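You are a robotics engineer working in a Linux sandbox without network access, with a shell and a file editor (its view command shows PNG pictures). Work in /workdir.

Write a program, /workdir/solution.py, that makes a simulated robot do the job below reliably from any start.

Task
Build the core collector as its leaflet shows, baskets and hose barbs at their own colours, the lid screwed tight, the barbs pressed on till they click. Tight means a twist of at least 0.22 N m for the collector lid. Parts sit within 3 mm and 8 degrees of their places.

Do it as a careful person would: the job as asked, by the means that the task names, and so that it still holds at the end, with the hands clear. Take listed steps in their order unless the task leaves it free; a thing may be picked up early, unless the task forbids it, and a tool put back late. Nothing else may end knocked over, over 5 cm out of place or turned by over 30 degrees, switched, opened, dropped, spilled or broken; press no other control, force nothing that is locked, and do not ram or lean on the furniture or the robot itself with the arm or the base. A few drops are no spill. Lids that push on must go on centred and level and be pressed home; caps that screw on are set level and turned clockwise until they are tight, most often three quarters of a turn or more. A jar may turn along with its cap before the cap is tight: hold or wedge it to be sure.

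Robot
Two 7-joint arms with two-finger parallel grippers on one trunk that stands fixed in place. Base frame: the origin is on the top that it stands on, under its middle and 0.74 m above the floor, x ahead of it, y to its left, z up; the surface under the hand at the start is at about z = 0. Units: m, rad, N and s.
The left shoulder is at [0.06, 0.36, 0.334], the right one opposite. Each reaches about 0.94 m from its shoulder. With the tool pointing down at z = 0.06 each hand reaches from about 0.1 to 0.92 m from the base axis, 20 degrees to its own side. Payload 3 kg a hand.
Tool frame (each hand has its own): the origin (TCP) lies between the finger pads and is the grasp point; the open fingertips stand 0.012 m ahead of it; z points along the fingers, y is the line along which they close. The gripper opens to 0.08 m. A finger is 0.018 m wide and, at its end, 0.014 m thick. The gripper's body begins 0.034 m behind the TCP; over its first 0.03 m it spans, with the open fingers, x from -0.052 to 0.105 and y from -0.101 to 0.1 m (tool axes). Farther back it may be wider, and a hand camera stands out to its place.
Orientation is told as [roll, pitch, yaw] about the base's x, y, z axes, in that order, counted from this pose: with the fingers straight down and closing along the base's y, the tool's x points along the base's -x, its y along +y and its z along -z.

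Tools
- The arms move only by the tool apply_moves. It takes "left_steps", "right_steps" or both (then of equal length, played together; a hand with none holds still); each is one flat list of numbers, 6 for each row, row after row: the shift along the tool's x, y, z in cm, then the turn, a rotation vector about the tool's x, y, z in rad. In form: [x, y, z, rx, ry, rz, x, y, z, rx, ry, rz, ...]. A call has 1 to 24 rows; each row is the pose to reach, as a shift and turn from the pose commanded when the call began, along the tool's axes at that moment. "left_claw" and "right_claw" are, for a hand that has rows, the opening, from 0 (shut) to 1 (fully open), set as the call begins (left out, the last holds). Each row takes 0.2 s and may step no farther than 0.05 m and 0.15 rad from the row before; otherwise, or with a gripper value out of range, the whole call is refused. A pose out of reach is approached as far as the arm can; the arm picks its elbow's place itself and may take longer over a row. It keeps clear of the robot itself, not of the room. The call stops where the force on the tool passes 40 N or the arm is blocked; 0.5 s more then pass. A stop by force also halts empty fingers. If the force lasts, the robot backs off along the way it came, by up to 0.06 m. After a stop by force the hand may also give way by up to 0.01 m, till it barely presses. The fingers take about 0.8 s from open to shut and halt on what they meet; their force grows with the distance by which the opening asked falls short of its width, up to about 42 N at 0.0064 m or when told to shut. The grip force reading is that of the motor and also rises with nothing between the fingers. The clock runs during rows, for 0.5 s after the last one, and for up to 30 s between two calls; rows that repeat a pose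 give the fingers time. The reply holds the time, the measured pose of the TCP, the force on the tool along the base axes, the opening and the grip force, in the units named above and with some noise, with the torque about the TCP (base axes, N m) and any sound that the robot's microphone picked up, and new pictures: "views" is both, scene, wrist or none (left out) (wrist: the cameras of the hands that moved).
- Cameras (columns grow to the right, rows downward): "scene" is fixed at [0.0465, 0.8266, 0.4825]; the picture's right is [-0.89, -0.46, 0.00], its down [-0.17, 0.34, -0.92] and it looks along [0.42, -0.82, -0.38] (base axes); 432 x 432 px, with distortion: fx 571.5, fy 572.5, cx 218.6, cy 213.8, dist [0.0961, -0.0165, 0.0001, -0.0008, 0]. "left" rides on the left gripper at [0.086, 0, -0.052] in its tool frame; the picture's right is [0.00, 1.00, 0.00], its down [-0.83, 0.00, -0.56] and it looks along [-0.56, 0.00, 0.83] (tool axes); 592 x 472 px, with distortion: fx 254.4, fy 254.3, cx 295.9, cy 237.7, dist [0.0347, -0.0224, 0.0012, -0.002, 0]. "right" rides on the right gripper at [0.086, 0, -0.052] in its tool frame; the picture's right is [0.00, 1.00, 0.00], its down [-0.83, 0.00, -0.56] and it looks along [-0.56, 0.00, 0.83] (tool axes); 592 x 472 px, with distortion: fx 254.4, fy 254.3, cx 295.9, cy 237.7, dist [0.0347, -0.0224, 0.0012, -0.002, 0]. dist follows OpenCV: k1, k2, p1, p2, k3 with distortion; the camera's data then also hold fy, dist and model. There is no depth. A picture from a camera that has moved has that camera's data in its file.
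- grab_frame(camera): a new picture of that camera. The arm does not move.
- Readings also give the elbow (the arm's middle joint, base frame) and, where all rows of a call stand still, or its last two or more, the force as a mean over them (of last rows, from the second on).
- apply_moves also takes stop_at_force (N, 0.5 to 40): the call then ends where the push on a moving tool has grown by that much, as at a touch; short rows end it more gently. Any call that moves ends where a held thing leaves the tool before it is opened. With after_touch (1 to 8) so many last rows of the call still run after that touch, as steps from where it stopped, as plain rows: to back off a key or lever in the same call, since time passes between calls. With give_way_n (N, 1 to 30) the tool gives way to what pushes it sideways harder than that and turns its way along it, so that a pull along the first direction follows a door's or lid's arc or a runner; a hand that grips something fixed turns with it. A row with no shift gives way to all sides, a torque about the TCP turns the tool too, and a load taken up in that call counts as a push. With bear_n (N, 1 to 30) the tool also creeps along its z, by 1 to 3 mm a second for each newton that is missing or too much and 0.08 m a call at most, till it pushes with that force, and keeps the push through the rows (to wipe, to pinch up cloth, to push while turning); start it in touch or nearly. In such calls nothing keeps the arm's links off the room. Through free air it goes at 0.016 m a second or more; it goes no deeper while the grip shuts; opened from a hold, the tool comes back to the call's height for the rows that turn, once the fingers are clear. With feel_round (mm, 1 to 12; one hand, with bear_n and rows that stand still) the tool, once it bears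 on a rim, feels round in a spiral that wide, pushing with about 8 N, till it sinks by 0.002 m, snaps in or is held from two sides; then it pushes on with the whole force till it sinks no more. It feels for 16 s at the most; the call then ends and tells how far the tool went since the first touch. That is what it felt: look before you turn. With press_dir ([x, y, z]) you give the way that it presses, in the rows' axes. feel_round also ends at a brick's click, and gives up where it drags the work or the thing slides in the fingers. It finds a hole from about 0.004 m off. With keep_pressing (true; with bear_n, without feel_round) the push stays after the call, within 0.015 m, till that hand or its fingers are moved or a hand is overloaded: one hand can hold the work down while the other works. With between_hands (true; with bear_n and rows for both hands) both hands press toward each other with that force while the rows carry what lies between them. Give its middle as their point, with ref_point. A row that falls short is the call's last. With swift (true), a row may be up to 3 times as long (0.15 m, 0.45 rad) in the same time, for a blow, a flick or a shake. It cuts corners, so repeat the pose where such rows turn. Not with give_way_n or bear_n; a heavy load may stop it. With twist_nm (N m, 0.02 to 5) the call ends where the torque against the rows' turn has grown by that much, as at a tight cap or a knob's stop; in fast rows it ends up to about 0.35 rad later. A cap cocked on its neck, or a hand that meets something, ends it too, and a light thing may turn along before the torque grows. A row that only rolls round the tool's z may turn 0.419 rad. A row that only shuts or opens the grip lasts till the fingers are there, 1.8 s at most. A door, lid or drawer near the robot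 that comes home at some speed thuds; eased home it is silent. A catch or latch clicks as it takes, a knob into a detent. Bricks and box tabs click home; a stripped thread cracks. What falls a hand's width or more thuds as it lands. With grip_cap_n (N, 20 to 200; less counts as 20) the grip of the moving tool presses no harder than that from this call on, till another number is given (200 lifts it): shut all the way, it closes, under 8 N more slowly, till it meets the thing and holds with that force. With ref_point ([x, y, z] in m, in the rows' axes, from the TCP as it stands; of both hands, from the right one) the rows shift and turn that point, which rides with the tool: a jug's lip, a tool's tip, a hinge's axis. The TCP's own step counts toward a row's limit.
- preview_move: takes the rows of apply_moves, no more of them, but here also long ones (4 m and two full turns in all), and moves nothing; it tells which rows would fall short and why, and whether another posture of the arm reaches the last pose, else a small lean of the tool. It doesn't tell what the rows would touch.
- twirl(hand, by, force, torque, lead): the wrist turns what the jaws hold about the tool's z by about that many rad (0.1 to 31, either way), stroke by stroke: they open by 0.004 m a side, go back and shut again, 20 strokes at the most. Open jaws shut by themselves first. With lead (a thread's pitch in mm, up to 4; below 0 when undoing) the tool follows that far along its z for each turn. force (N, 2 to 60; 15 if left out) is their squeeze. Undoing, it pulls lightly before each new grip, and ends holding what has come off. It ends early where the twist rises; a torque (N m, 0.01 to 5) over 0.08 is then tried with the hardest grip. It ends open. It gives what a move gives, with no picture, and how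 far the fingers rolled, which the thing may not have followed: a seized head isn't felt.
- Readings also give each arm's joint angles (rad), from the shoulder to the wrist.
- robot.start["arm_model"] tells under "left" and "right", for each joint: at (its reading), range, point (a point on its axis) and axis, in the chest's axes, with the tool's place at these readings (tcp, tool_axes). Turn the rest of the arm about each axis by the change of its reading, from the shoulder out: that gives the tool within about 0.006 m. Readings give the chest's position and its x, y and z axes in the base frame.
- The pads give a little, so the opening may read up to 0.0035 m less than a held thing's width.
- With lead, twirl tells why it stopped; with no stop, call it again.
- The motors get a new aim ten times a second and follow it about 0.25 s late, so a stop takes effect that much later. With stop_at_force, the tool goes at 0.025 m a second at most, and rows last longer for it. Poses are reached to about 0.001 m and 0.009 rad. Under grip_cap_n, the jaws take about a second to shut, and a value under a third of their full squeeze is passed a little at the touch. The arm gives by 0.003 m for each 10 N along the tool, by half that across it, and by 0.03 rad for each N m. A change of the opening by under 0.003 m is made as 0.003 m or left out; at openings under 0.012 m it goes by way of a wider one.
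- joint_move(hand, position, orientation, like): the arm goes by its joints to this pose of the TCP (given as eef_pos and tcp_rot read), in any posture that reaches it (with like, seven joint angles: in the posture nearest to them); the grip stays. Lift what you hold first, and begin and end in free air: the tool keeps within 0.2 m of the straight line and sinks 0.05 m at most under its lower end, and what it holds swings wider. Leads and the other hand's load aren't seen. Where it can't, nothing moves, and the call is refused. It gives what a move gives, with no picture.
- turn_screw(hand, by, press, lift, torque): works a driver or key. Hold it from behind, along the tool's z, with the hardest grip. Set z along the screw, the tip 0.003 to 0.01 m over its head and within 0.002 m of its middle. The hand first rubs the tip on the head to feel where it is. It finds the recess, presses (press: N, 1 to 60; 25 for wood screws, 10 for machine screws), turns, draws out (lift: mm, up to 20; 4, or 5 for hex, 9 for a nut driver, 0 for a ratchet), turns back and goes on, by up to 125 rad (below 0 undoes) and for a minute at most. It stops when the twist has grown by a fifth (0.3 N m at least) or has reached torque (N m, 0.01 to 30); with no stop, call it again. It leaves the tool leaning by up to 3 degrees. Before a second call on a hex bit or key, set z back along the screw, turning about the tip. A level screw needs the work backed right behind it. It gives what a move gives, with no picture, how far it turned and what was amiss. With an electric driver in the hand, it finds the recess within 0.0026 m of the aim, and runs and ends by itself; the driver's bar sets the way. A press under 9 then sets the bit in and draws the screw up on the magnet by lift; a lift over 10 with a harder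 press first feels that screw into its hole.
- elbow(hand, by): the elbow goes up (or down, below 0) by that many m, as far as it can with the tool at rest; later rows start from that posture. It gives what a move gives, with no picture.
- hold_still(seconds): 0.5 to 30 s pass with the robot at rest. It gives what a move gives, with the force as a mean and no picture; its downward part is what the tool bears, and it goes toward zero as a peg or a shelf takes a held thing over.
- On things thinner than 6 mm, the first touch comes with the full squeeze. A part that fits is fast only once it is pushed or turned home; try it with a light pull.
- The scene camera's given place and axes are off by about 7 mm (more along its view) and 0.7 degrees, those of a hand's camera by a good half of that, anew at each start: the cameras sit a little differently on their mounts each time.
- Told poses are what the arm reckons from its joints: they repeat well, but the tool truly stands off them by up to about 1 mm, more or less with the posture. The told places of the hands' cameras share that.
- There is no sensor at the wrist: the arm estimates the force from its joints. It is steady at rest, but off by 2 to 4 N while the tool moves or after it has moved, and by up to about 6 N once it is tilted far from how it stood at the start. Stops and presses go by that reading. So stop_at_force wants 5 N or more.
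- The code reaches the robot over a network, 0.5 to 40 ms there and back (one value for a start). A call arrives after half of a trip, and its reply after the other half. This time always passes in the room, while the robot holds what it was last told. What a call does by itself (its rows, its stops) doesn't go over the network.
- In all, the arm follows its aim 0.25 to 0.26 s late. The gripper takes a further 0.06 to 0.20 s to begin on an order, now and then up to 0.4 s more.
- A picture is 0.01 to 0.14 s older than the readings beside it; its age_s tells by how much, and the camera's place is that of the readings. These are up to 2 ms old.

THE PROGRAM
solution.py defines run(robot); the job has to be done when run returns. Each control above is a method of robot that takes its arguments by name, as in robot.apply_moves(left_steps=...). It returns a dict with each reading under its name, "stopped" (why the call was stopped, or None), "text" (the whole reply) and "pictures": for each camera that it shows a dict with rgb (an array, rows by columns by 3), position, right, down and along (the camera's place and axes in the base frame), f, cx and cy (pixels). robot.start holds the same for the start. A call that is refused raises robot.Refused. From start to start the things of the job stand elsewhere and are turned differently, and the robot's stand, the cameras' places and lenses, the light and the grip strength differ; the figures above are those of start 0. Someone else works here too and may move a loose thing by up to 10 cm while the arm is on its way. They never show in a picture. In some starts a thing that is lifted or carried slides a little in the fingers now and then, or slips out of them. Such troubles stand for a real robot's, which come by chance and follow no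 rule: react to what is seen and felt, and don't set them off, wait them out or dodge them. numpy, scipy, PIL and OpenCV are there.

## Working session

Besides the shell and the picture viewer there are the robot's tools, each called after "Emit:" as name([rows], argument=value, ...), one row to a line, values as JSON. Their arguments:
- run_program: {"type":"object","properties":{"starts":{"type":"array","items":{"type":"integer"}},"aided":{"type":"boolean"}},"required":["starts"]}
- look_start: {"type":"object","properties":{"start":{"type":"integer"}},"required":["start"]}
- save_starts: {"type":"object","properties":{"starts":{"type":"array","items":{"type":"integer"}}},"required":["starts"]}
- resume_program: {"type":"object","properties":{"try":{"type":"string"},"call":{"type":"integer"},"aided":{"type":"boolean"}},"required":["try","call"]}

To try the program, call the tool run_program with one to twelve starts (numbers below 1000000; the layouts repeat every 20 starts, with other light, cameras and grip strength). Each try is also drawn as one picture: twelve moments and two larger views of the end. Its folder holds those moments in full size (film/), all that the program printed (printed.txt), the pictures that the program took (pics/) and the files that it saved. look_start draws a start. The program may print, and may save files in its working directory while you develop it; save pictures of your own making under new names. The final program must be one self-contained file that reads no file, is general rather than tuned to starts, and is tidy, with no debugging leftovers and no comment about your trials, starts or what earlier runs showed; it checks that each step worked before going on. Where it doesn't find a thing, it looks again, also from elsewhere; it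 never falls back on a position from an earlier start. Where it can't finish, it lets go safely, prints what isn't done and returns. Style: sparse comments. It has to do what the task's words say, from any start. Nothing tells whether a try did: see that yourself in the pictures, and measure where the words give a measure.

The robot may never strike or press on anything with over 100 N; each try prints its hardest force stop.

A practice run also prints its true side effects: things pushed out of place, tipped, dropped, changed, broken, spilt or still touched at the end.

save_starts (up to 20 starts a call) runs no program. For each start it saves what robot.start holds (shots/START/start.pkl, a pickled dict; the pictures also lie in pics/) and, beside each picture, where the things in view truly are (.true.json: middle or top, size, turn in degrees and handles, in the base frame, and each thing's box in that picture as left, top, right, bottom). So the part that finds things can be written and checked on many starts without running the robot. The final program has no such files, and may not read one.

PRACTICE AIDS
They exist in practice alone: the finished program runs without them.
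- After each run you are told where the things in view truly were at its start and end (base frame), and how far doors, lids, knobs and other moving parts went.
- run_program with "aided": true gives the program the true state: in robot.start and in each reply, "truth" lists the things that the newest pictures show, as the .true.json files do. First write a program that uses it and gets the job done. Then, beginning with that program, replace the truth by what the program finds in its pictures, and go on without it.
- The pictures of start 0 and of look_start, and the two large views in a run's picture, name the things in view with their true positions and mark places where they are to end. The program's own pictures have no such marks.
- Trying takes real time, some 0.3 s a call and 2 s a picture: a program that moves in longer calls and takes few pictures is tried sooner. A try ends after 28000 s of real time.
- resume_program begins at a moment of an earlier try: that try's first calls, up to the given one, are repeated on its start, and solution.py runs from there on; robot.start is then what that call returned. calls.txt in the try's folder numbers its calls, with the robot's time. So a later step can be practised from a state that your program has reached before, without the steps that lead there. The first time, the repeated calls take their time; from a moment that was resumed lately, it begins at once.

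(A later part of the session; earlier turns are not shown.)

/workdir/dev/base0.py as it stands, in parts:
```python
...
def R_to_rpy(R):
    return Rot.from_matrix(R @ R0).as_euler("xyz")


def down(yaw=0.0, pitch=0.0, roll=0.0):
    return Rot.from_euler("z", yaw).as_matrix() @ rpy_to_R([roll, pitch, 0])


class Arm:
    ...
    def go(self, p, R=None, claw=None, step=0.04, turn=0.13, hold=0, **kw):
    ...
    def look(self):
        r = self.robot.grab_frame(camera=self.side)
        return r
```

View /workdir/v/a.png

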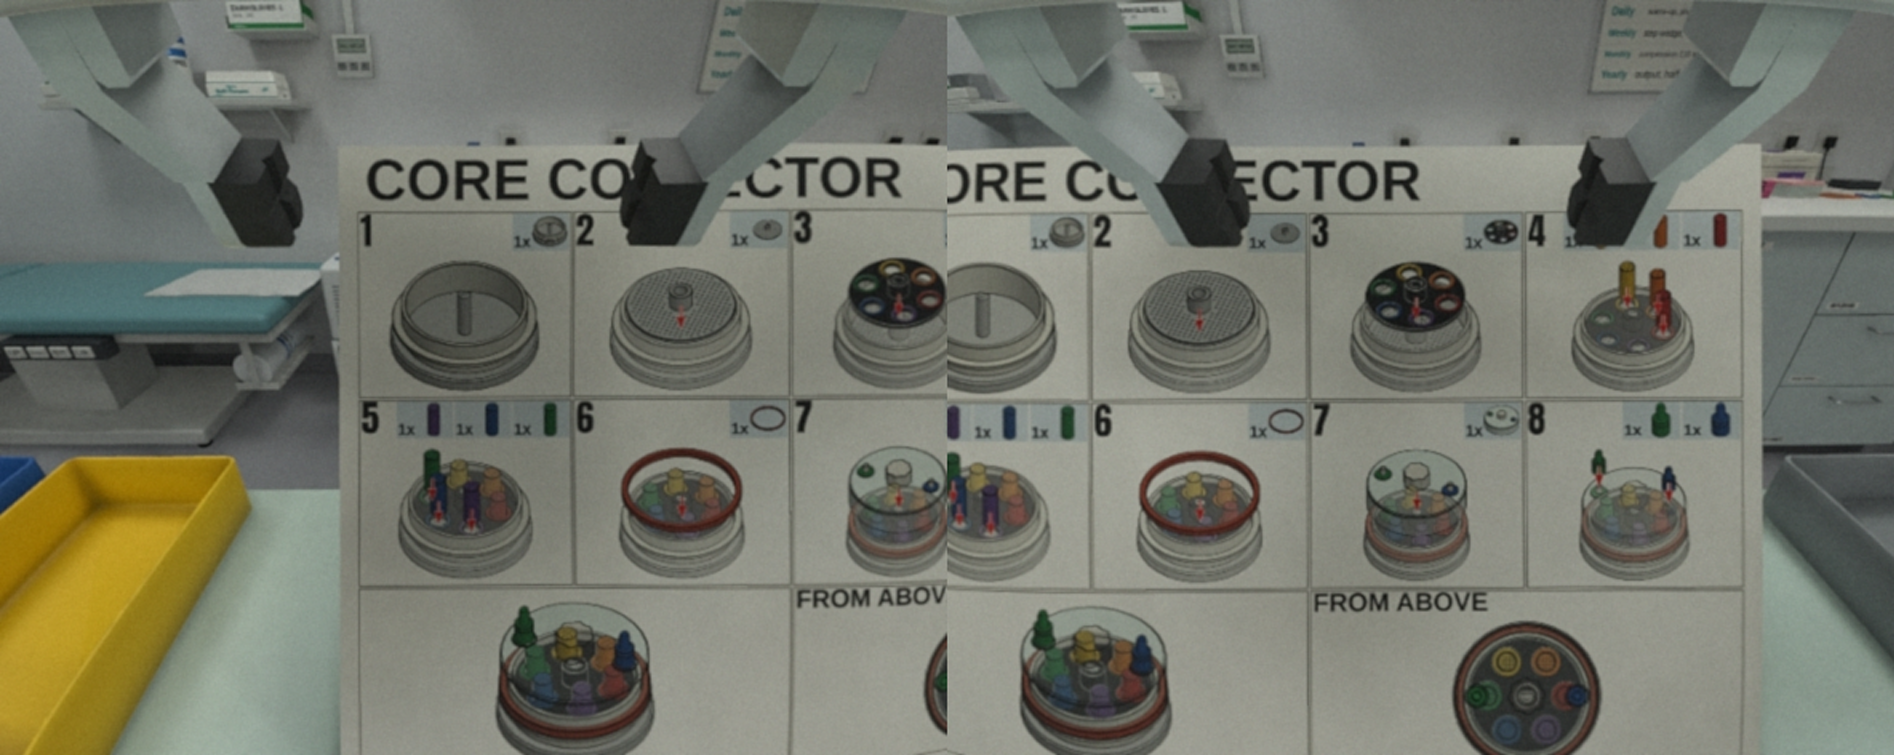

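View /workdir/v/b.png

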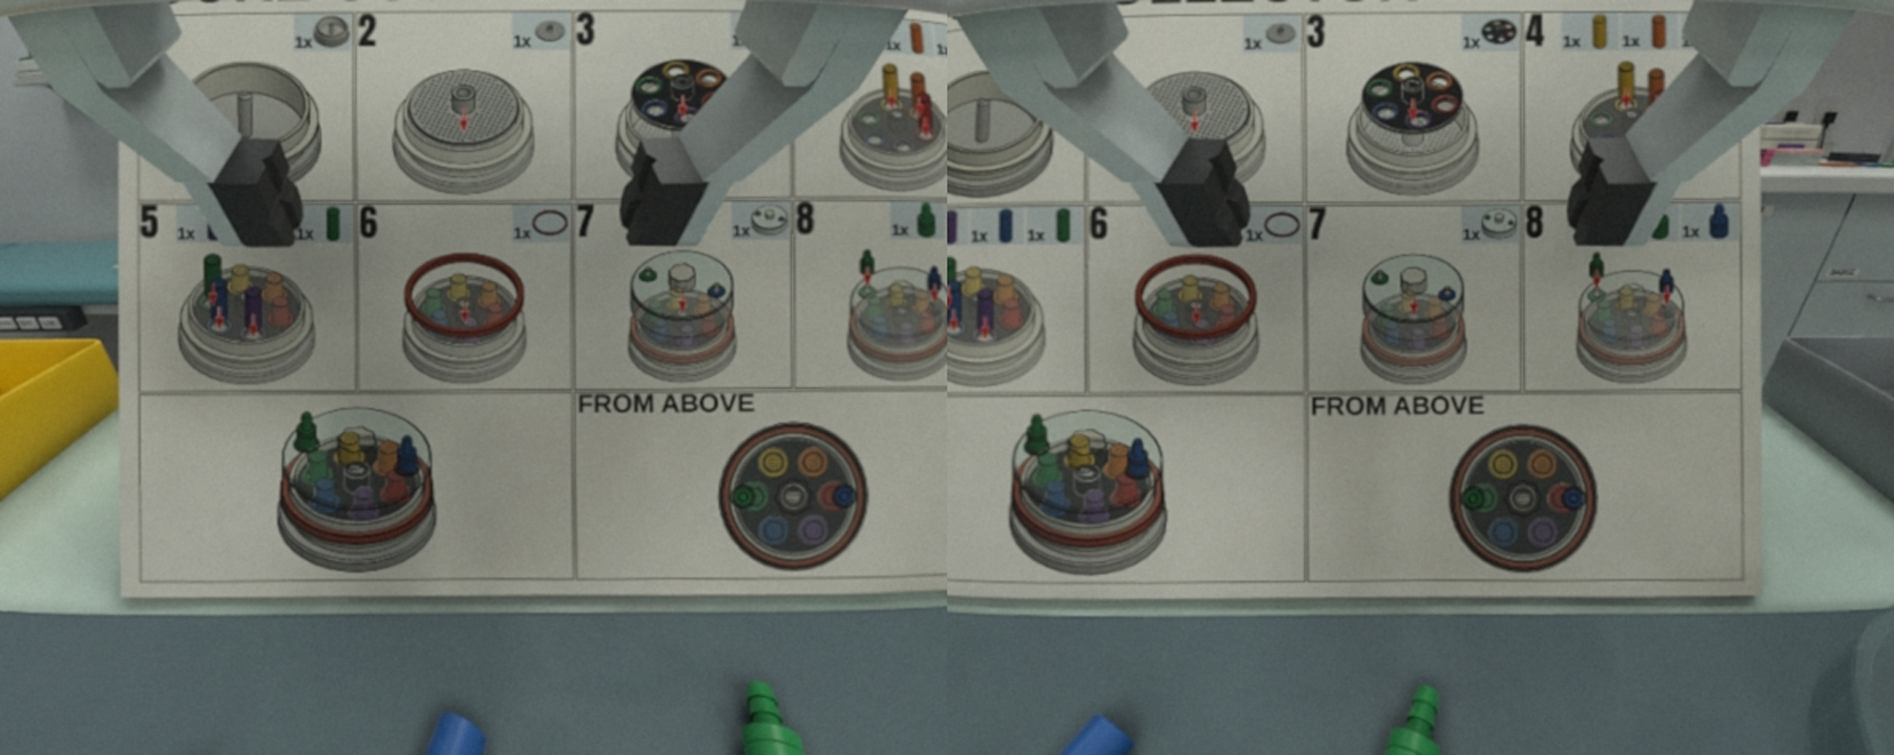

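View /workdir/v/c.png

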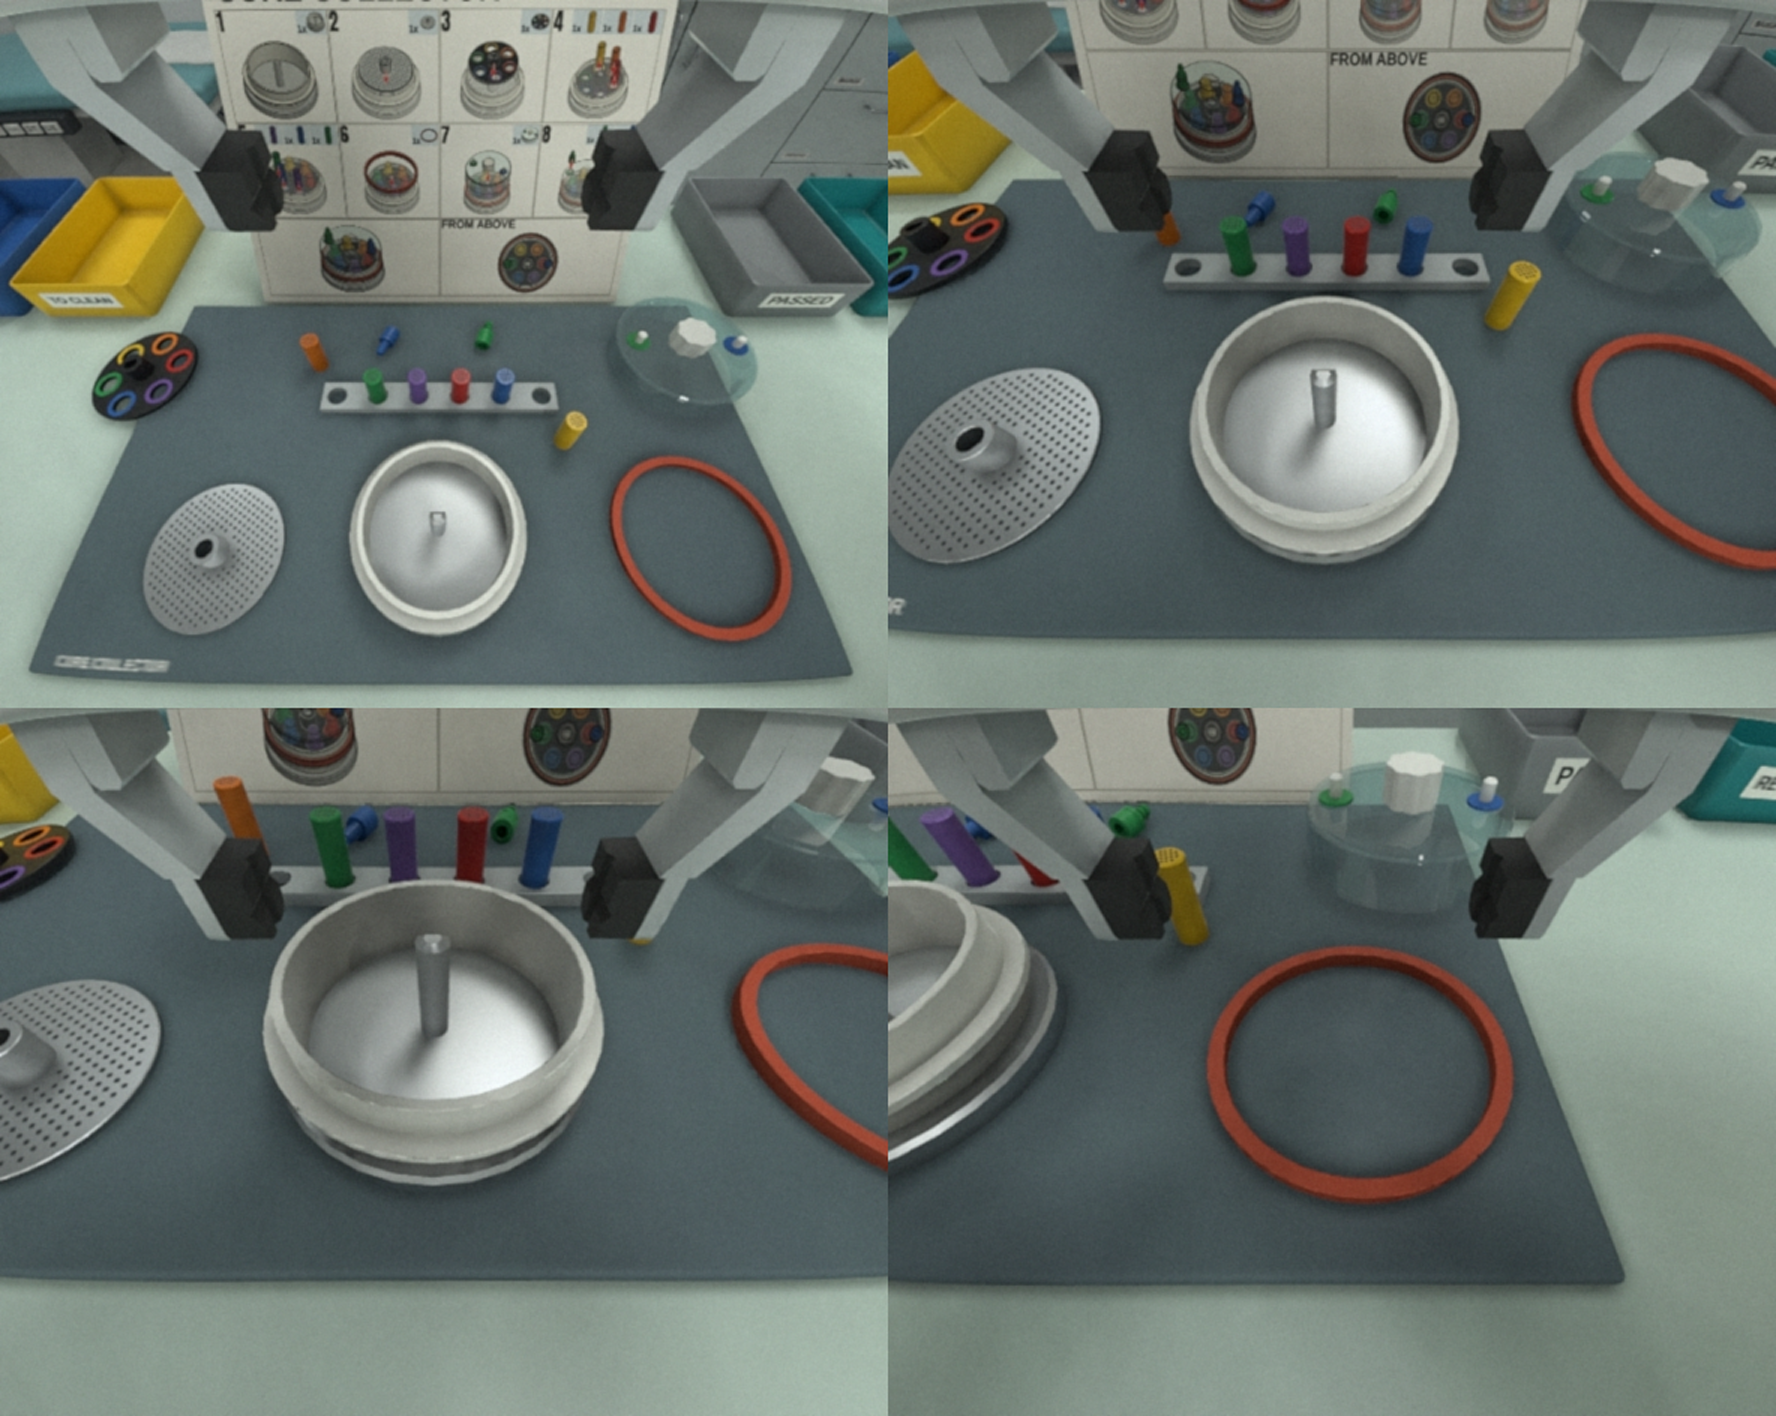

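```bash
cd /workdir; python3 -c "
import cv2,numpy as np
def g(n): return cv2.rotate(cv2.imread(f'runs/002_start0/pics/{n:03d}_right.png'),cv2.ROTATE_180)
cv2.imwrite('v/c.png',cv2.resize(np.vstack([np.hstack([g(33),g(35)]),np.hstack([g(41),g(45)])]),None,fx=1.5,fy=1.5,interpolation=cv2.INTER_CUBIC))
a=g(28)[100:330,165:415]
b=g(16)[255:385,160:290]
cv2.imwrite('v/a.png',np.hstack([cv2.resize(a,None,fx=4,fy=4,interpolation=cv2.INTER_CUBIC),cv2.resize(b,(920,920),interpolation=cv2.INTER_CUBIC)]))
"; python3 -c "
import pickle
s=pickle.load(open('/workdir/runs/002_start0/shots.pkl','rb'))
r=s[10][1]
print(r['text'], r['taken'], r['truth'])
"
```

```text
taken  [{'name': 'sieve disc', 'centre': [0.255, 0.175, 0.019], 'size': [0.105, 0.105, 0.022], 'yaw': 149.0, 'tilt': 0, 'foot_top_z': [0.008, 0.03]}, {'name': 'basket carousel', 'centre': [0.42, 0.304, 0.018], 'size': [0.105, 0.105, 0.023], 'yaw': -71.0, 'tilt': 7, 'foot_top_z': [-0.002, 0.037]}, {'name': 'red core basket', 'centre': [0.39, -0.02, 0.031], 'size': [0.017, 0.017, 0.046], 'yaw': -90.0, 'tilt': 0, 'foot_top_z': [0.008, 0.054]}, {'name': 'orange core basket', 'centre': [0.43, 0.125, 0.031], 'size': [0.017, 0.017, 0.046], 'yaw': -114.0, 'tilt': 0, 'foot_top_z': [0.008, 0.054]}, {'name': 'yellow core basket', 'centre': [0.347, -0.115, 0.031], 'size': [0.017, 0.017, 0.046], 'yaw': -74.0, 'tilt': 0, 'foot_top_z': [0.008, 0.054]}, {'name': 'green core basket', 'centre': [0.39, 0.06, 0.031], 'size': [0.017, 0.017, 0.046], 'yaw': -90.0, 'tilt': 0, 'foot_top_z': [0.008, 0.054]}, {'name': 'blue core basket', 'centre': [0.39, -0.06, 0.031], 'size': [0.017, 0.017, 0.046], 'yaw': -90.0, 'tilt': 0, 'foot_top_z': [0.008, 0.054]}, {'name': 'purple core basket', 'centre': [0.39, 0.02, 0.031], 'size': [0.017, 0.017, 0.046], 'yaw':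 -90.0, 'tilt': 0, 'foot_top_z': [0.008, 0.054]}, {'name': 'seal ring', 'centre': [0.265, -0.205, 0.012], 'size': [0.131, 0.131, 0.008], 'yaw': -90.0, 'tilt': 0, 'foot_top_z': [0.008, 0.016]}, {'name': 'collector lid', 'centre': [0.434, -0.242, 0.035], 'size': [0.129, 0.129, 0.054], 'yaw': -94.0, 'tilt': 0, 'foot_top_z': [0.008, 0.062]}, {'name': 'vacuum hose barb', 'centre': [0.455, 0.057, 0.017], 'size': [0.017, 0.017, 0.033], 'yaw': 159.0, 'tilt': 90, 'foot_top_z': [0.008, 0.025]}, {'name': 'probe hose barb', 'centre': [0.466, -0.05, 0.017], 'size': [0.017, 0.017, 0.033], 'yaw': -19.0, 'tilt': 90, 'foot_top_z': [0.008, 0.025]}, {'name': 'collector cup', 'centre': [0.27, 0.0, 0.038], 'size': [0.136, 0.136, 0.06], 'yaw': -90.0, 'tilt': 0, 'foot_top_z': [0.008, 0.068]}, {'name': 'core collector board', 'centre': [0.345, 0.0, 0.009], 'size': [0.58, 0.34, 0.017], 'yaw': -90.0, 'tilt': 0, 'foot_top_z': [0.0, 0.017]}, {'name': 'core collector leaflet', 'centre': [0.62, 0.0, 0.133], 'size': [0.42, 0.193, 0.265], 'yaw': -90.0, 'tilt': 0, 'foot_top_z': [0.0, 0.265]}, {'name': 'yellow sorting bin', 'centre': [0.6, 0.395, 0.028], 'size': [0.13, 0.2, 0.055], 'yaw': -90.0, 'tilt': 0, 'foot_top_z': [0.0, 0.055]}]
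```

View /workdir/v/c.png

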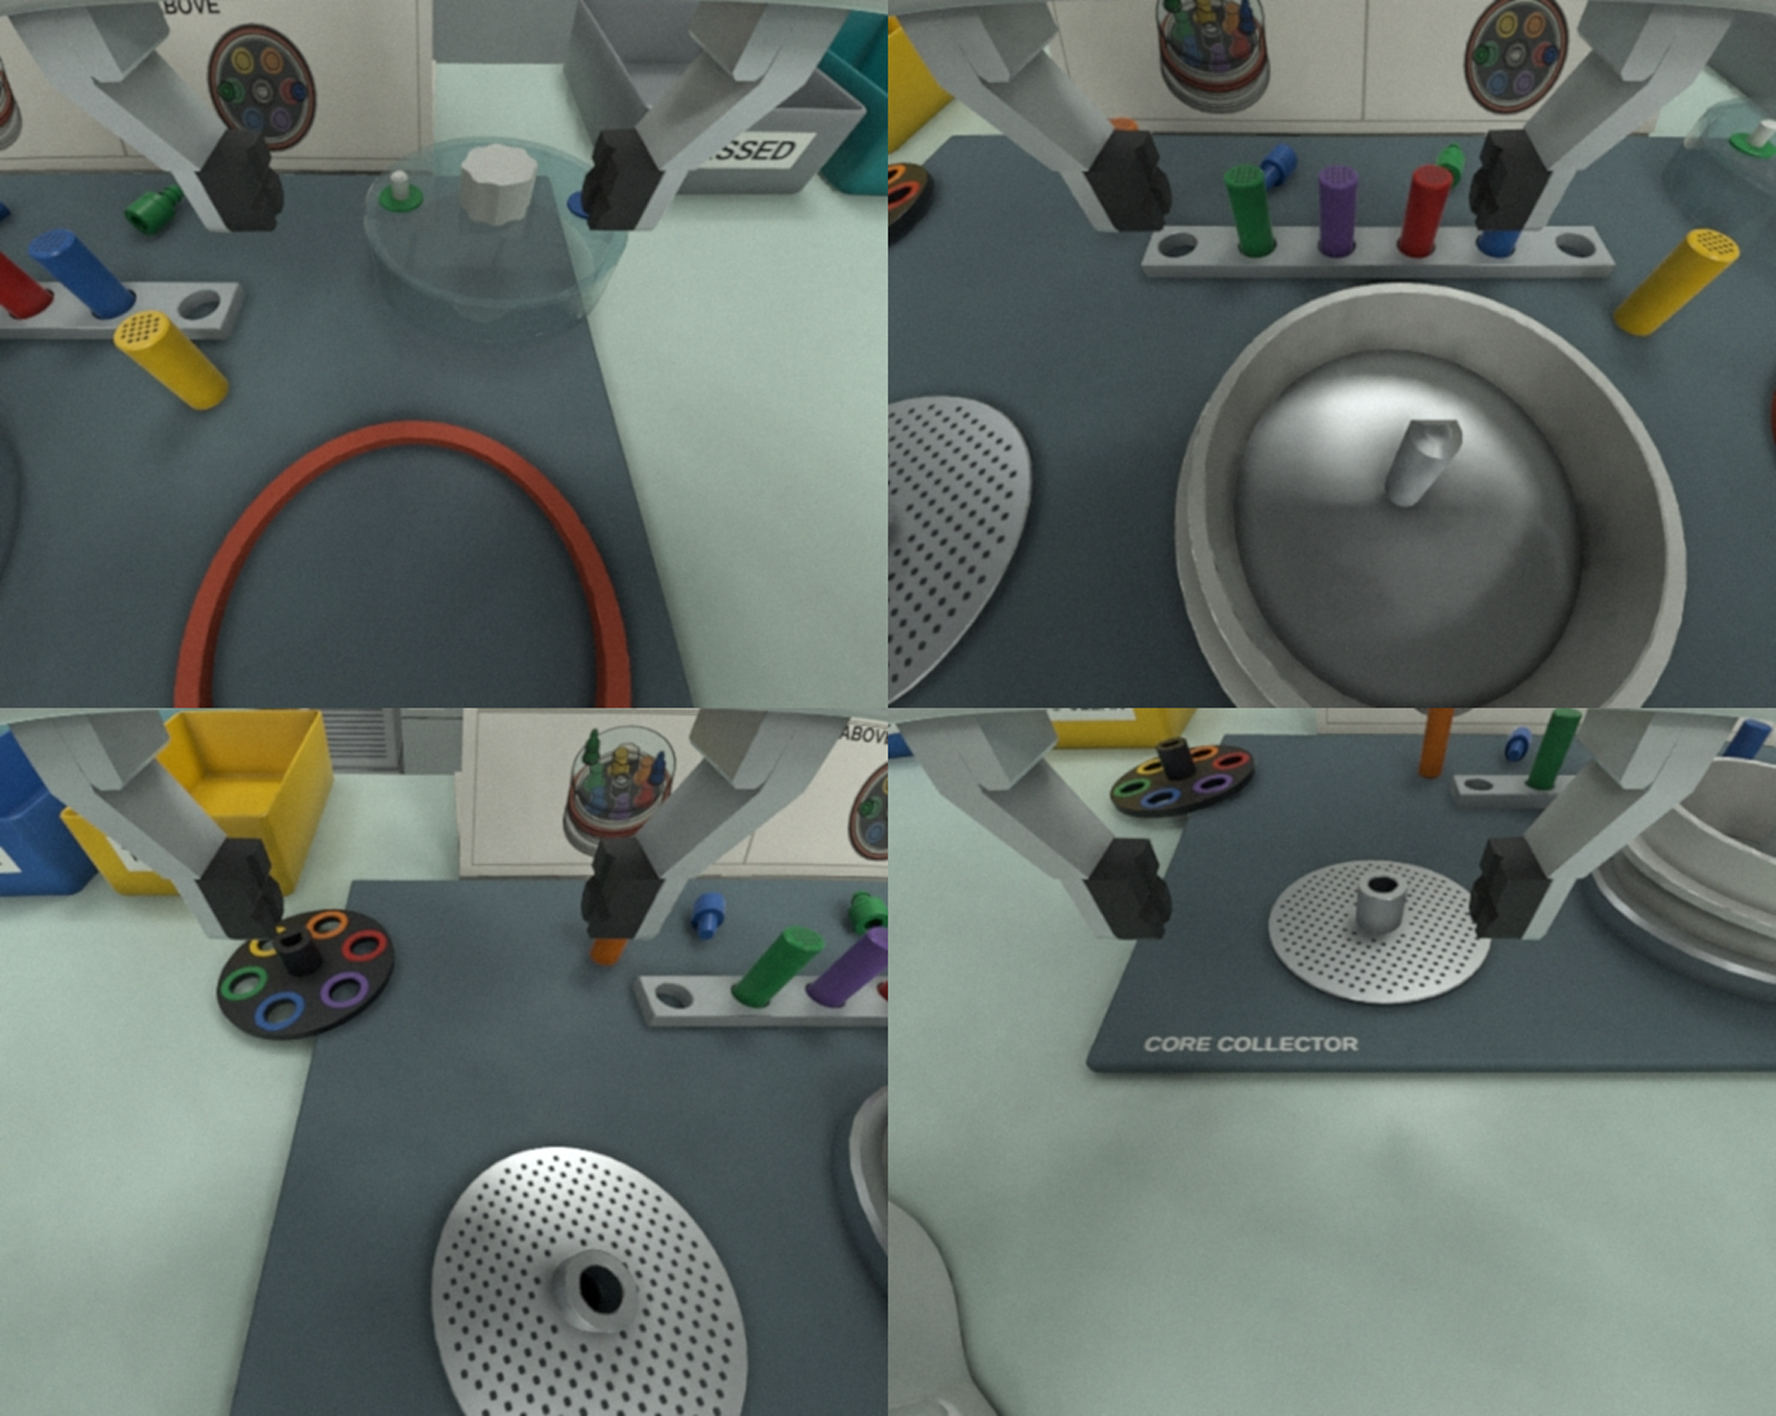

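View /workdir/v/a.png

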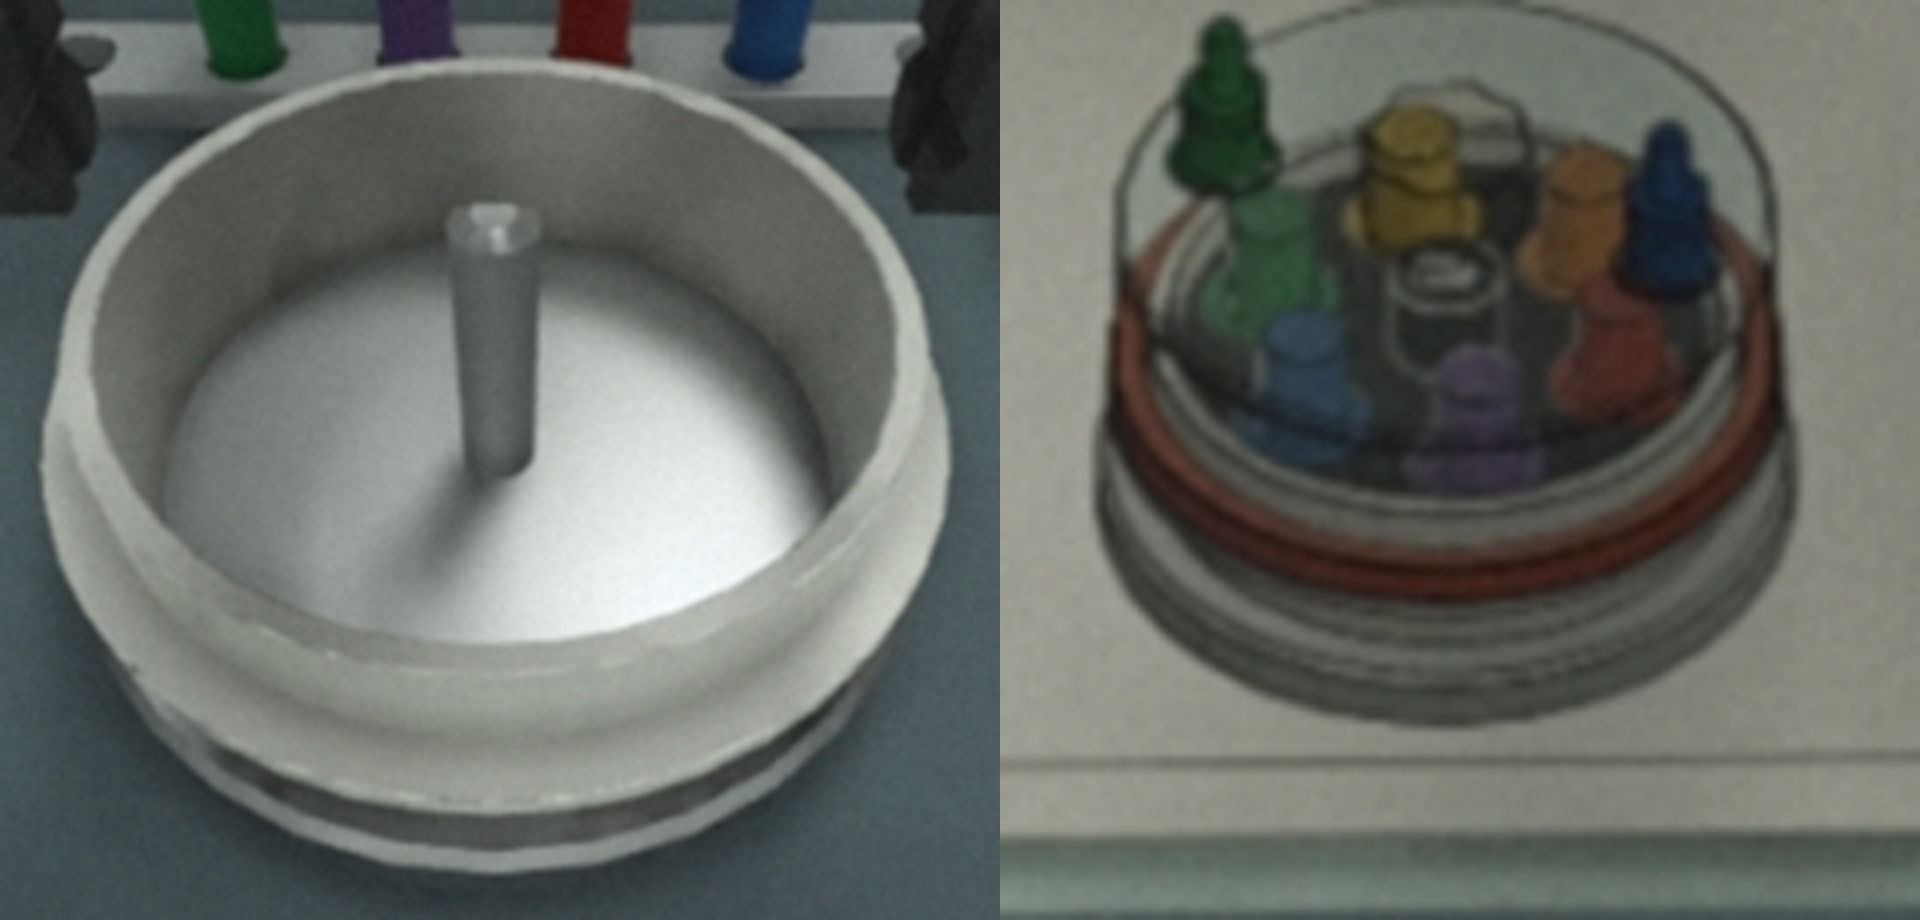

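```bash
cd /workdir; python3 -c "
import cv2,numpy as np
ims=[]
for s in range(8):
    im=cv2.imread(f'shots/{s}/pics/000_left.png')
    ims.append(np.hstack([im[300:410,130:230],im[300:410,380:480]]))
rows=[np.hstack(ims[i*2:i*2+2]) for i in range(4)]
cv2.imwrite('v/a.png',cv2.resize(np.vstack(rows),None,fx=3.5,fy=3.5,interpolation=cv2.INTER_CUBIC))
import pickle
for s in range(6):
    d=pickle.load(open(f'shots/{s}/start.pkl','rb'))
    for c in ('left','right'):
        p=d['pictures'][c]; print(s,c,p['f'],p['fy'],p['cx'],p['cy'],p['dist'],d[c+'_width'])
    print(d['arm_model']['left']['range'], d['arm_model']['left']['point'][0])
"
```

```text
0 left 254.4 254.3 295.9 237.7 [ 0.0347 -0.0224  0.0012 -0.002   0.    ] 0.0801
0 right 254.4 254.3 295.9 237.7 [ 0.0347 -0.0224  0.0012 -0.002   0.    ] 0.0801
[[-2.86234, 2.86234], [-1.72788, 1.72788], [-2.86234, 2.86234], [0.10472, 3.03687], [-2.86234, 2.86234], [-0.57596, 3.12414], [-3.64774, 2.07694]] [0.06, 0.36, 0.0]
1 left 254.4 254.3 295.9 237.7 [ 0.0347 -0.0224  0.0012 -0.002   0.    ] 0.08
1 right 254.4 254.3 295.9 237.7 [ 0.0347 -0.0224  0.0012 -0.002   0.    ] 0.08
[[-2.86234, 2.86234], [-1.72788, 1.72788], [-2.86234, 2.86234], [0.10472, 3.03687], [-2.86234, 2.86234], [-0.57596, 3.12414], [-3.64774, 2.07694]] [0.06, 0.36, 0.0]
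2 left 254.4 254.3 295.9 237.7 [ 0.0347 -0.0224  0.0012 -0.002   0.    ] 0.0801
2 right 254.4 254.3 295.9 237.7 [ 0.0347 -0.0224  0.0012 -0.002   0.    ] 0.0801
[[-2.86234, 2.86234], [-1.72788, 1.72788], [-2.86234, 2.86234], [0.10472, 3.03687], [-2.86234, 2.86234], [-0.57596, 3.12414], [-3.64774, 2.07694]] [0.06, 0.36, 0.0]
3 left 254.4 254.3 295.9 237.7 [ 0.0347 -0.0224  0.0012 -0.002   0.    ] 0.08
3 right 254.4 254.3 295.9 237.7 [ 0.0347 -0.0224  0.0012 -0.002   0.    ] 0.08
[[-2.86234, 2.86234], [-1.72788, 1.72788], [-2.86234, 2.86234], [0.10472, 3.03687], [-2.86234, 2.86234], [-0.57596, 3.12414], [-3.64774, 2.07694]] [0.06, 0.36, 0.0]
4 left 254.4 254.3 295.9 237.7 [ 0.0347 -0.0224  0.0012 -0.002   0.    ] 0.0801
4 right 254.4 254.3 295.9 237.7 [ 0.0347 -0.0224  0.0012 -0.002   0.    ] 0.0801
[[-2.86234, 2.86234], [-1.72788, 1.72788], [-2.86234, 2.86234], [0.10472, 3.03687], [-2.86234, 2.86234], [-0.57596, 3.12414], [-3.64774, 2.07694]] [0.06, 0.36, 0.0]
5 left 254.4 254.3 295.9 237.7 [ 0.0347 -0.0224  0.0012 -0.002   0.    ] 0.0799
5 right 254.4 254.3 295.9 237.7 [ 0.0347 -0.0224  0.0012 -0.002   0.    ] 0.0799
[[-2.86234, 2.86234], [-1.72788, 1.72788], [-2.86234, 2.86234], [0.10472, 3.03687], [-2.86234, 2.86234], [-0.57596, 3.12414], [-3.64774, 2.07694]] [0.06, 0.36, 0.0]
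```

View /workdir/v/a.png

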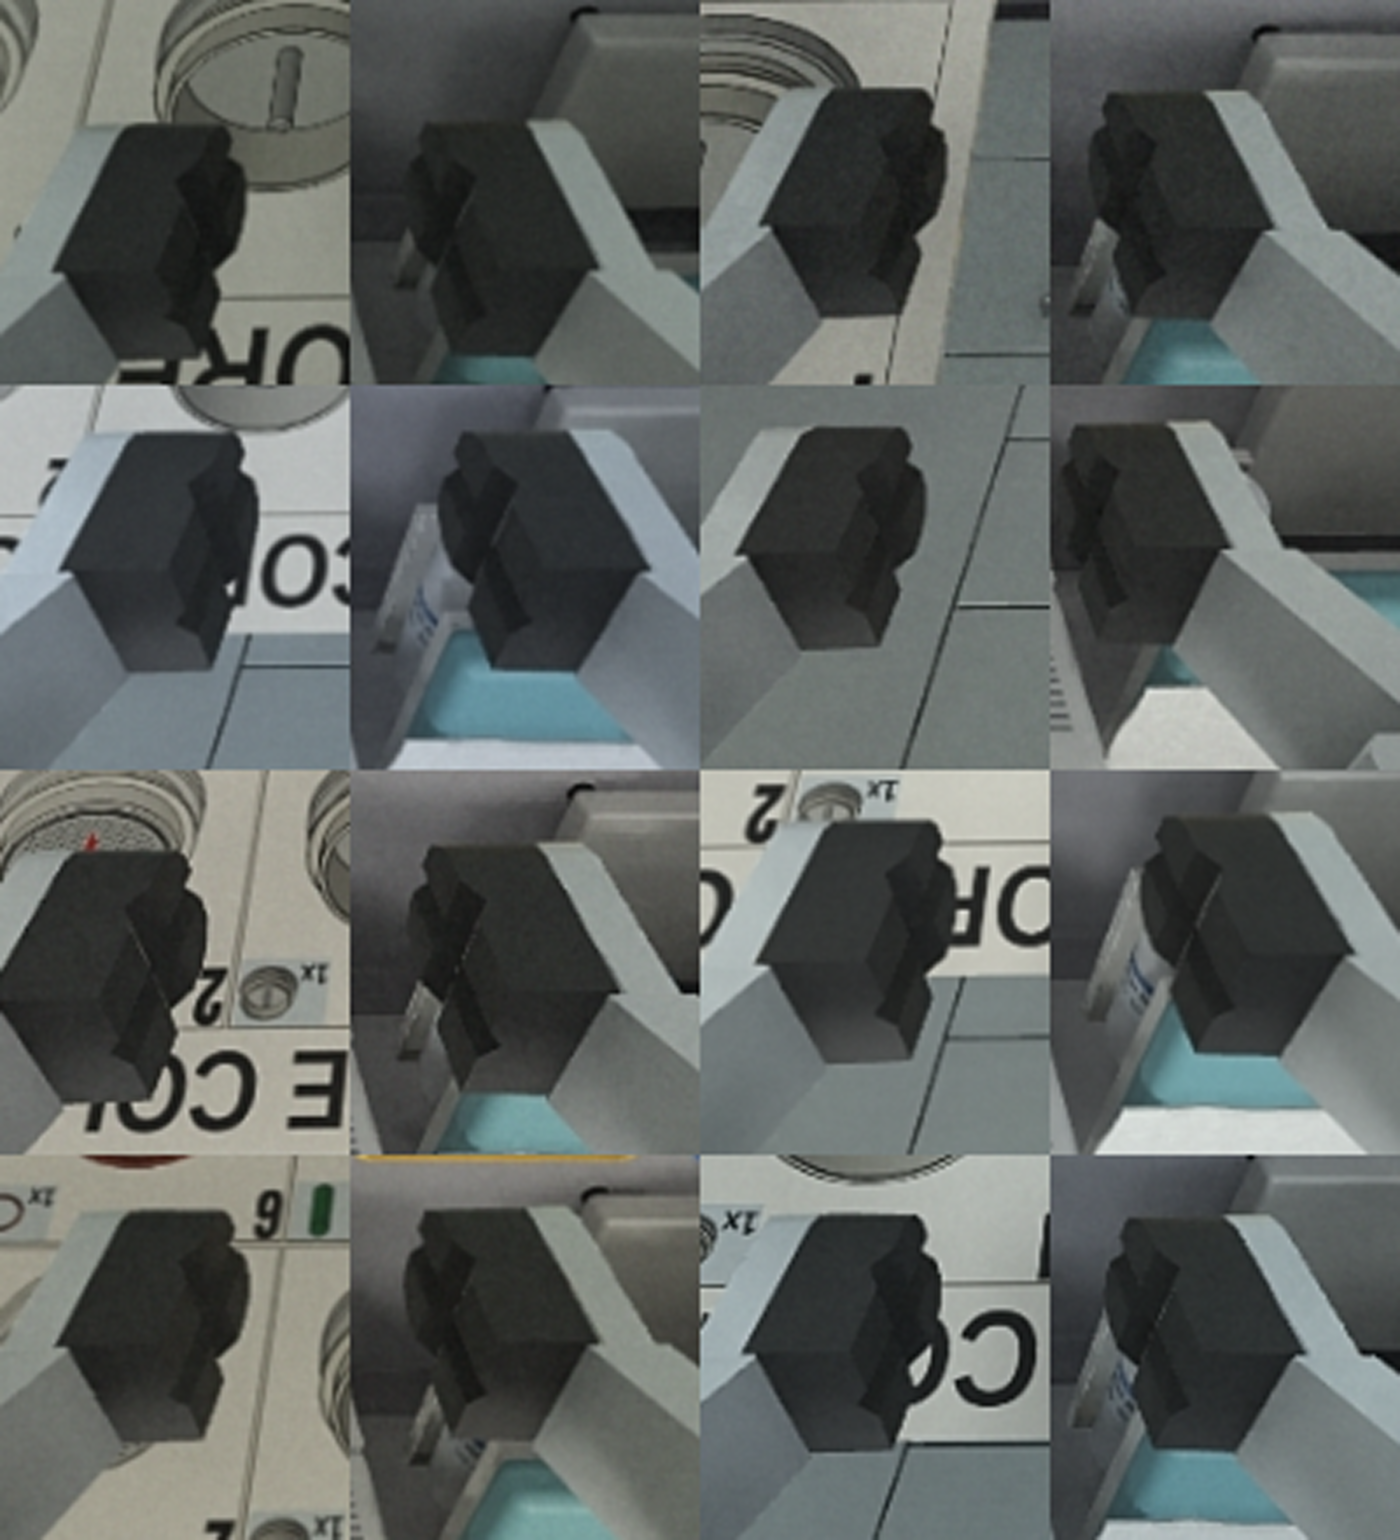

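```bash
cd /workdir; cat > dev/kin.py <<'EOF'
import numpy as np, pickle
from scipy.spatial.transform import Rotation as Rot
R0=np.diag([-1.,1,-1])
def rotv(v):
    a=np.linalg.norm(v)
    if a<1e-12: return np.eye(3)
    k=v/a; K=np.array([[0,-k[2],k[1]],[k[2],0,-k[0]],[-k[1],k[0],0]])
    return np.eye(3)+np.sin(a)*K+(1-np.cos(a))*K@K
class Chain:
    def __init__(s,start,side):
        m=start['arm_model'][side]
        s.at=np.array(m['at']); s.lo,s.hi=np.array(m['range']).T
        c=np.array(start['chest position'])
        s.pt=np.array(m['point'])+c; s.ax=np.array(m['axis']); s.ax/=np.linalg.norm(s.ax,axis=1)[:,None]
        s.tcp=np.array(m['tcp'])+c; s.R=np.array(m['tool_axes']).T
    def fk(s,q):
        R=np.eye(3); t=np.zeros(3); P=[];A=[]
        for i in range(7):
            P.append(R@s.pt[i]+t); A.append(R@s.ax[i])
            Ri=rotv(s.ax[i]*(q[i]-s.at[i]))
            t=R@(s.pt[i]-Ri@s.pt[i])+t; R=R@Ri
        return R@s.tcp+t,R@s.R,np.array(P),np.array(A)
if __name__=='__main__':
    st=pickle.load(open('shots/0/start.pkl','rb'))
    for side in('left','right'):
        ch=Chain(st,side)
        p,R,P,A=ch.fk(np.array([0,0,0,np.pi/2,0,np.pi/2,0]))
        print(np.round(p,4),np.round(R,3),np.round(P,4),np.round(A,3),sep='\n')
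    ch=Chain(st,'right')
    for q in ([0.433,0.117,0.611,2.702,-0.202,0.349,1.229],[-0.278,-1.225,1.611,3.032,1.567,1.225,-0.161]):
        p,R,P,A=ch.fk(np.array(q)); print(p,np.round(R,3),np.linalg.norm(P[4]-P[0]),P[3],P[4])
EOF
python3 dev/kin.py
```

```text
[0.6145 0.3601 0.5257]
[[-1. -0. -0.]
 [-0.  1. -0.]
 [ 0. -0. -1.]]
[[0.06   0.3601 0.3341]
 [0.06   0.3601 0.3341]
 [0.06   0.3601 0.6502]
 [0.1425 0.3601 0.6502]
 [0.5265 0.3601 0.7326]
 [0.5265 0.3601 0.7326]
 [0.6145 0.3602 0.6257]]
[[ 0.  0. -1.]
 [-0.  1.  0.]
 [ 0. -0. -1.]
 [-0.  1.  0.]
 [-1. -0. -0.]
 [-0.  1. -0.]
 [ 0.  0.  1.]]
[ 0.6145 -0.3599  0.5256]
[[-1.  0. -0.]
 [ 0.  1. -0.]
 [ 0. -0. -1.]]
[[ 0.06   -0.3599  0.3341]
 [ 0.06   -0.3599  0.3341]
 [ 0.0601 -0.3599  0.6502]
 [ 0.1425 -0.3599  0.6501]
 [ 0.5265 -0.3599  0.7326]
 [ 0.5265 -0.3599  0.7326]
 [ 0.6144 -0.3599  0.6256]]
[[ 0.  0.  1.]
 [ 0.  1.  0.]
 [ 0. -0.  1.]
 [ 0.  1.  0.]
 [ 1. -0. -0.]
 [ 0.  1. -0.]
 [-0. -0. -1.]]
[ 0.24975355 -0.00034973  0.10006569] [[-1.    -0.002  0.002]
 [-0.002  1.     0.   ]
 [-0.002  0.    -1.   ]] 0.32062020950779174 [ 0.1345787  -0.27333207  0.64007057] [ 0.21995585 -0.08334815  0.30707186]
[ 0.25143068 -0.19010997  0.09987207] [[-1.    -0.001 -0.003]
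 [-0.001  1.    -0.004]
 [ 0.003 -0.004 -1.   ]] 0.21412821189445294 [-0.20434577 -0.19879061  0.43818533] [ 0.16518052 -0.17534289  0.30714407]
```

```bash
cd /workdir; cat > dev/e2.py <<'EOF'

def run(robot):
    L, Rr = Arm(robot, "left"), Arm(robot, "right")
    shots = []
    def snap(a, tag):
        r = a.look()
        shots.append((tag, a.side, r["pictures"][a.side], a.last, a.cp.copy(), a.cR.copy()))
        print(len(shots)-1, tag, np.round(a.p,4), np.round(a.p-a.cp,4), np.round(R_to_rpy(a.R),3), a.q, a.f)
    def at(a, tag, target, yaw, back, z, pitch=0.0, claw=None):
        R = down(yaw, pitch)
        p = np.array([target[0] - back * math.cos(yaw), target[1] - back * math.sin(yaw), z])
        r = a.go(p, R, hold=1, claw=claw)
        if np.linalg.norm(a.p - a.cp) > 0.003 or r["stopped"]:
            print(r["text"], {k: v for k, v in r.items() if k not in ("text", "truth", "pictures")})
        snap(a, tag)
    def up(a, z=0.2):
        a.go([a.cp[0], a.cp[1], z])
    L.go([0.42, 0.50, 0.30])
    Rr.go([0.40, -0.19, 0.34])
    at(Rr, "ov", (0.32, -0.1), 0, 0, 0.30)
    at(Rr, "ov", (0.32, 0.1), 0, 0, 0.30)
    cup = (0.27, 0.0)
    for yaw in (0, 0.8, 1.6, 2.4, 3.1):
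        at(Rr, "cup", cup, yaw, -0.02, 0.14)
    at(Rr, "cup", cup, 1.57, -0.06, 0.09)
    at(Rr, "cup", cup, 1.57, 0.0, 0.09)
    at(Rr, "cup", cup, 0.0, -0.07, 0.09)
    up(Rr, 0.14)
    at(Rr, "cupside", cup, 1.57, 0.13, 0.14)
    at(Rr, "cupside", cup, 1.57, 0.115, 0.035)
    at(Rr, "cupside", cup, 1.57, 0.10, 0.05, -0.5)
    up(Rr, 0.14)
    lid = (0.434, -0.242)
    for yaw, back, z in ((0, -0.04, 0.14), (0, 0.0, 0.09), (1.57, -0.07, 0.09), (1.57, 0.0, 0.09), (1.57, 0.10, 0.09), (1.57, 0.10, 0.04)):
        at(Rr, "lid", lid, yaw, back, z)
    up(Rr, 0.14)
    for tgt in ((0.466, -0.05), (0.455, 0.057)):
        at(Rr, "barb", tgt, 0, 0, 0.12)
        at(Rr, "barb", tgt, 0, -0.02, 0.075)
        at(Rr, "barb", tgt, 1.57, -0.03, 0.075)
    up(Rr, 0.14)
    at(Rr, "sieve", (0.255, 0.175), 0, 0, 0.14)
    at(Rr, "sieve", (0.255, 0.175), 0, -0.06, 0.07)
    at(Rr, "sieve", (0.255, 0.175), 0, 0.0, 0.05)
    up(Rr, 0.25)
    Rr.go([0.40, -0.45, 0.25], down(0))
    for c in (1.0, 0.5, 0.22, 0.0, 1.0):
        Rr.go([0.30, -0.75, 0.12], down(-1.0), claw=c, hold=4)
        snap(Rr, "fing")
    car = (0.42, 0.304)
    for yaw, back, z in ((0, 0, 0.2), (0, -0.04, 0.12), (0, -0.085, 0.06), (0, 0, 0.06), (-1.57, 0, 0.06), (-1.57, -0.085, 0.06), (-1.57, 0.07, 0.06), (1.2, -0.04, 0.10)):
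        at(L, "car", car, yaw, back, z)
    up(L, 0.2)
    for yaw, back, z in ((0, 0, 0.2), (0, -0.04, 0.10), (-1.57, -0.04, 0.10), (-1.57, 0.06, 0.08)):
        at(L, "ring", (0.265, -0.205), yaw, back, z)
    up(L, 0.2)
    at(L, "cup", cup, 0, -0.02, 0.14)
    at(L, "cup", cup, -1.57, -0.02, 0.14)
    up(L, 0.25)
    L.go([0.40, 0.45, 0.25], down(0))
    for c in (1.0, 0.5, 0.22, 0.0, 1.0):
        L.go([0.30, 0.75, 0.12], down(1.0), claw=c, hold=4)
        snap(L, "fing")
    pickle.dump(shots, open("shots.pkl", "wb"))
EOF
cat dev/base0.py dev/e2.py > solution.py
```

```text
(no output)
```

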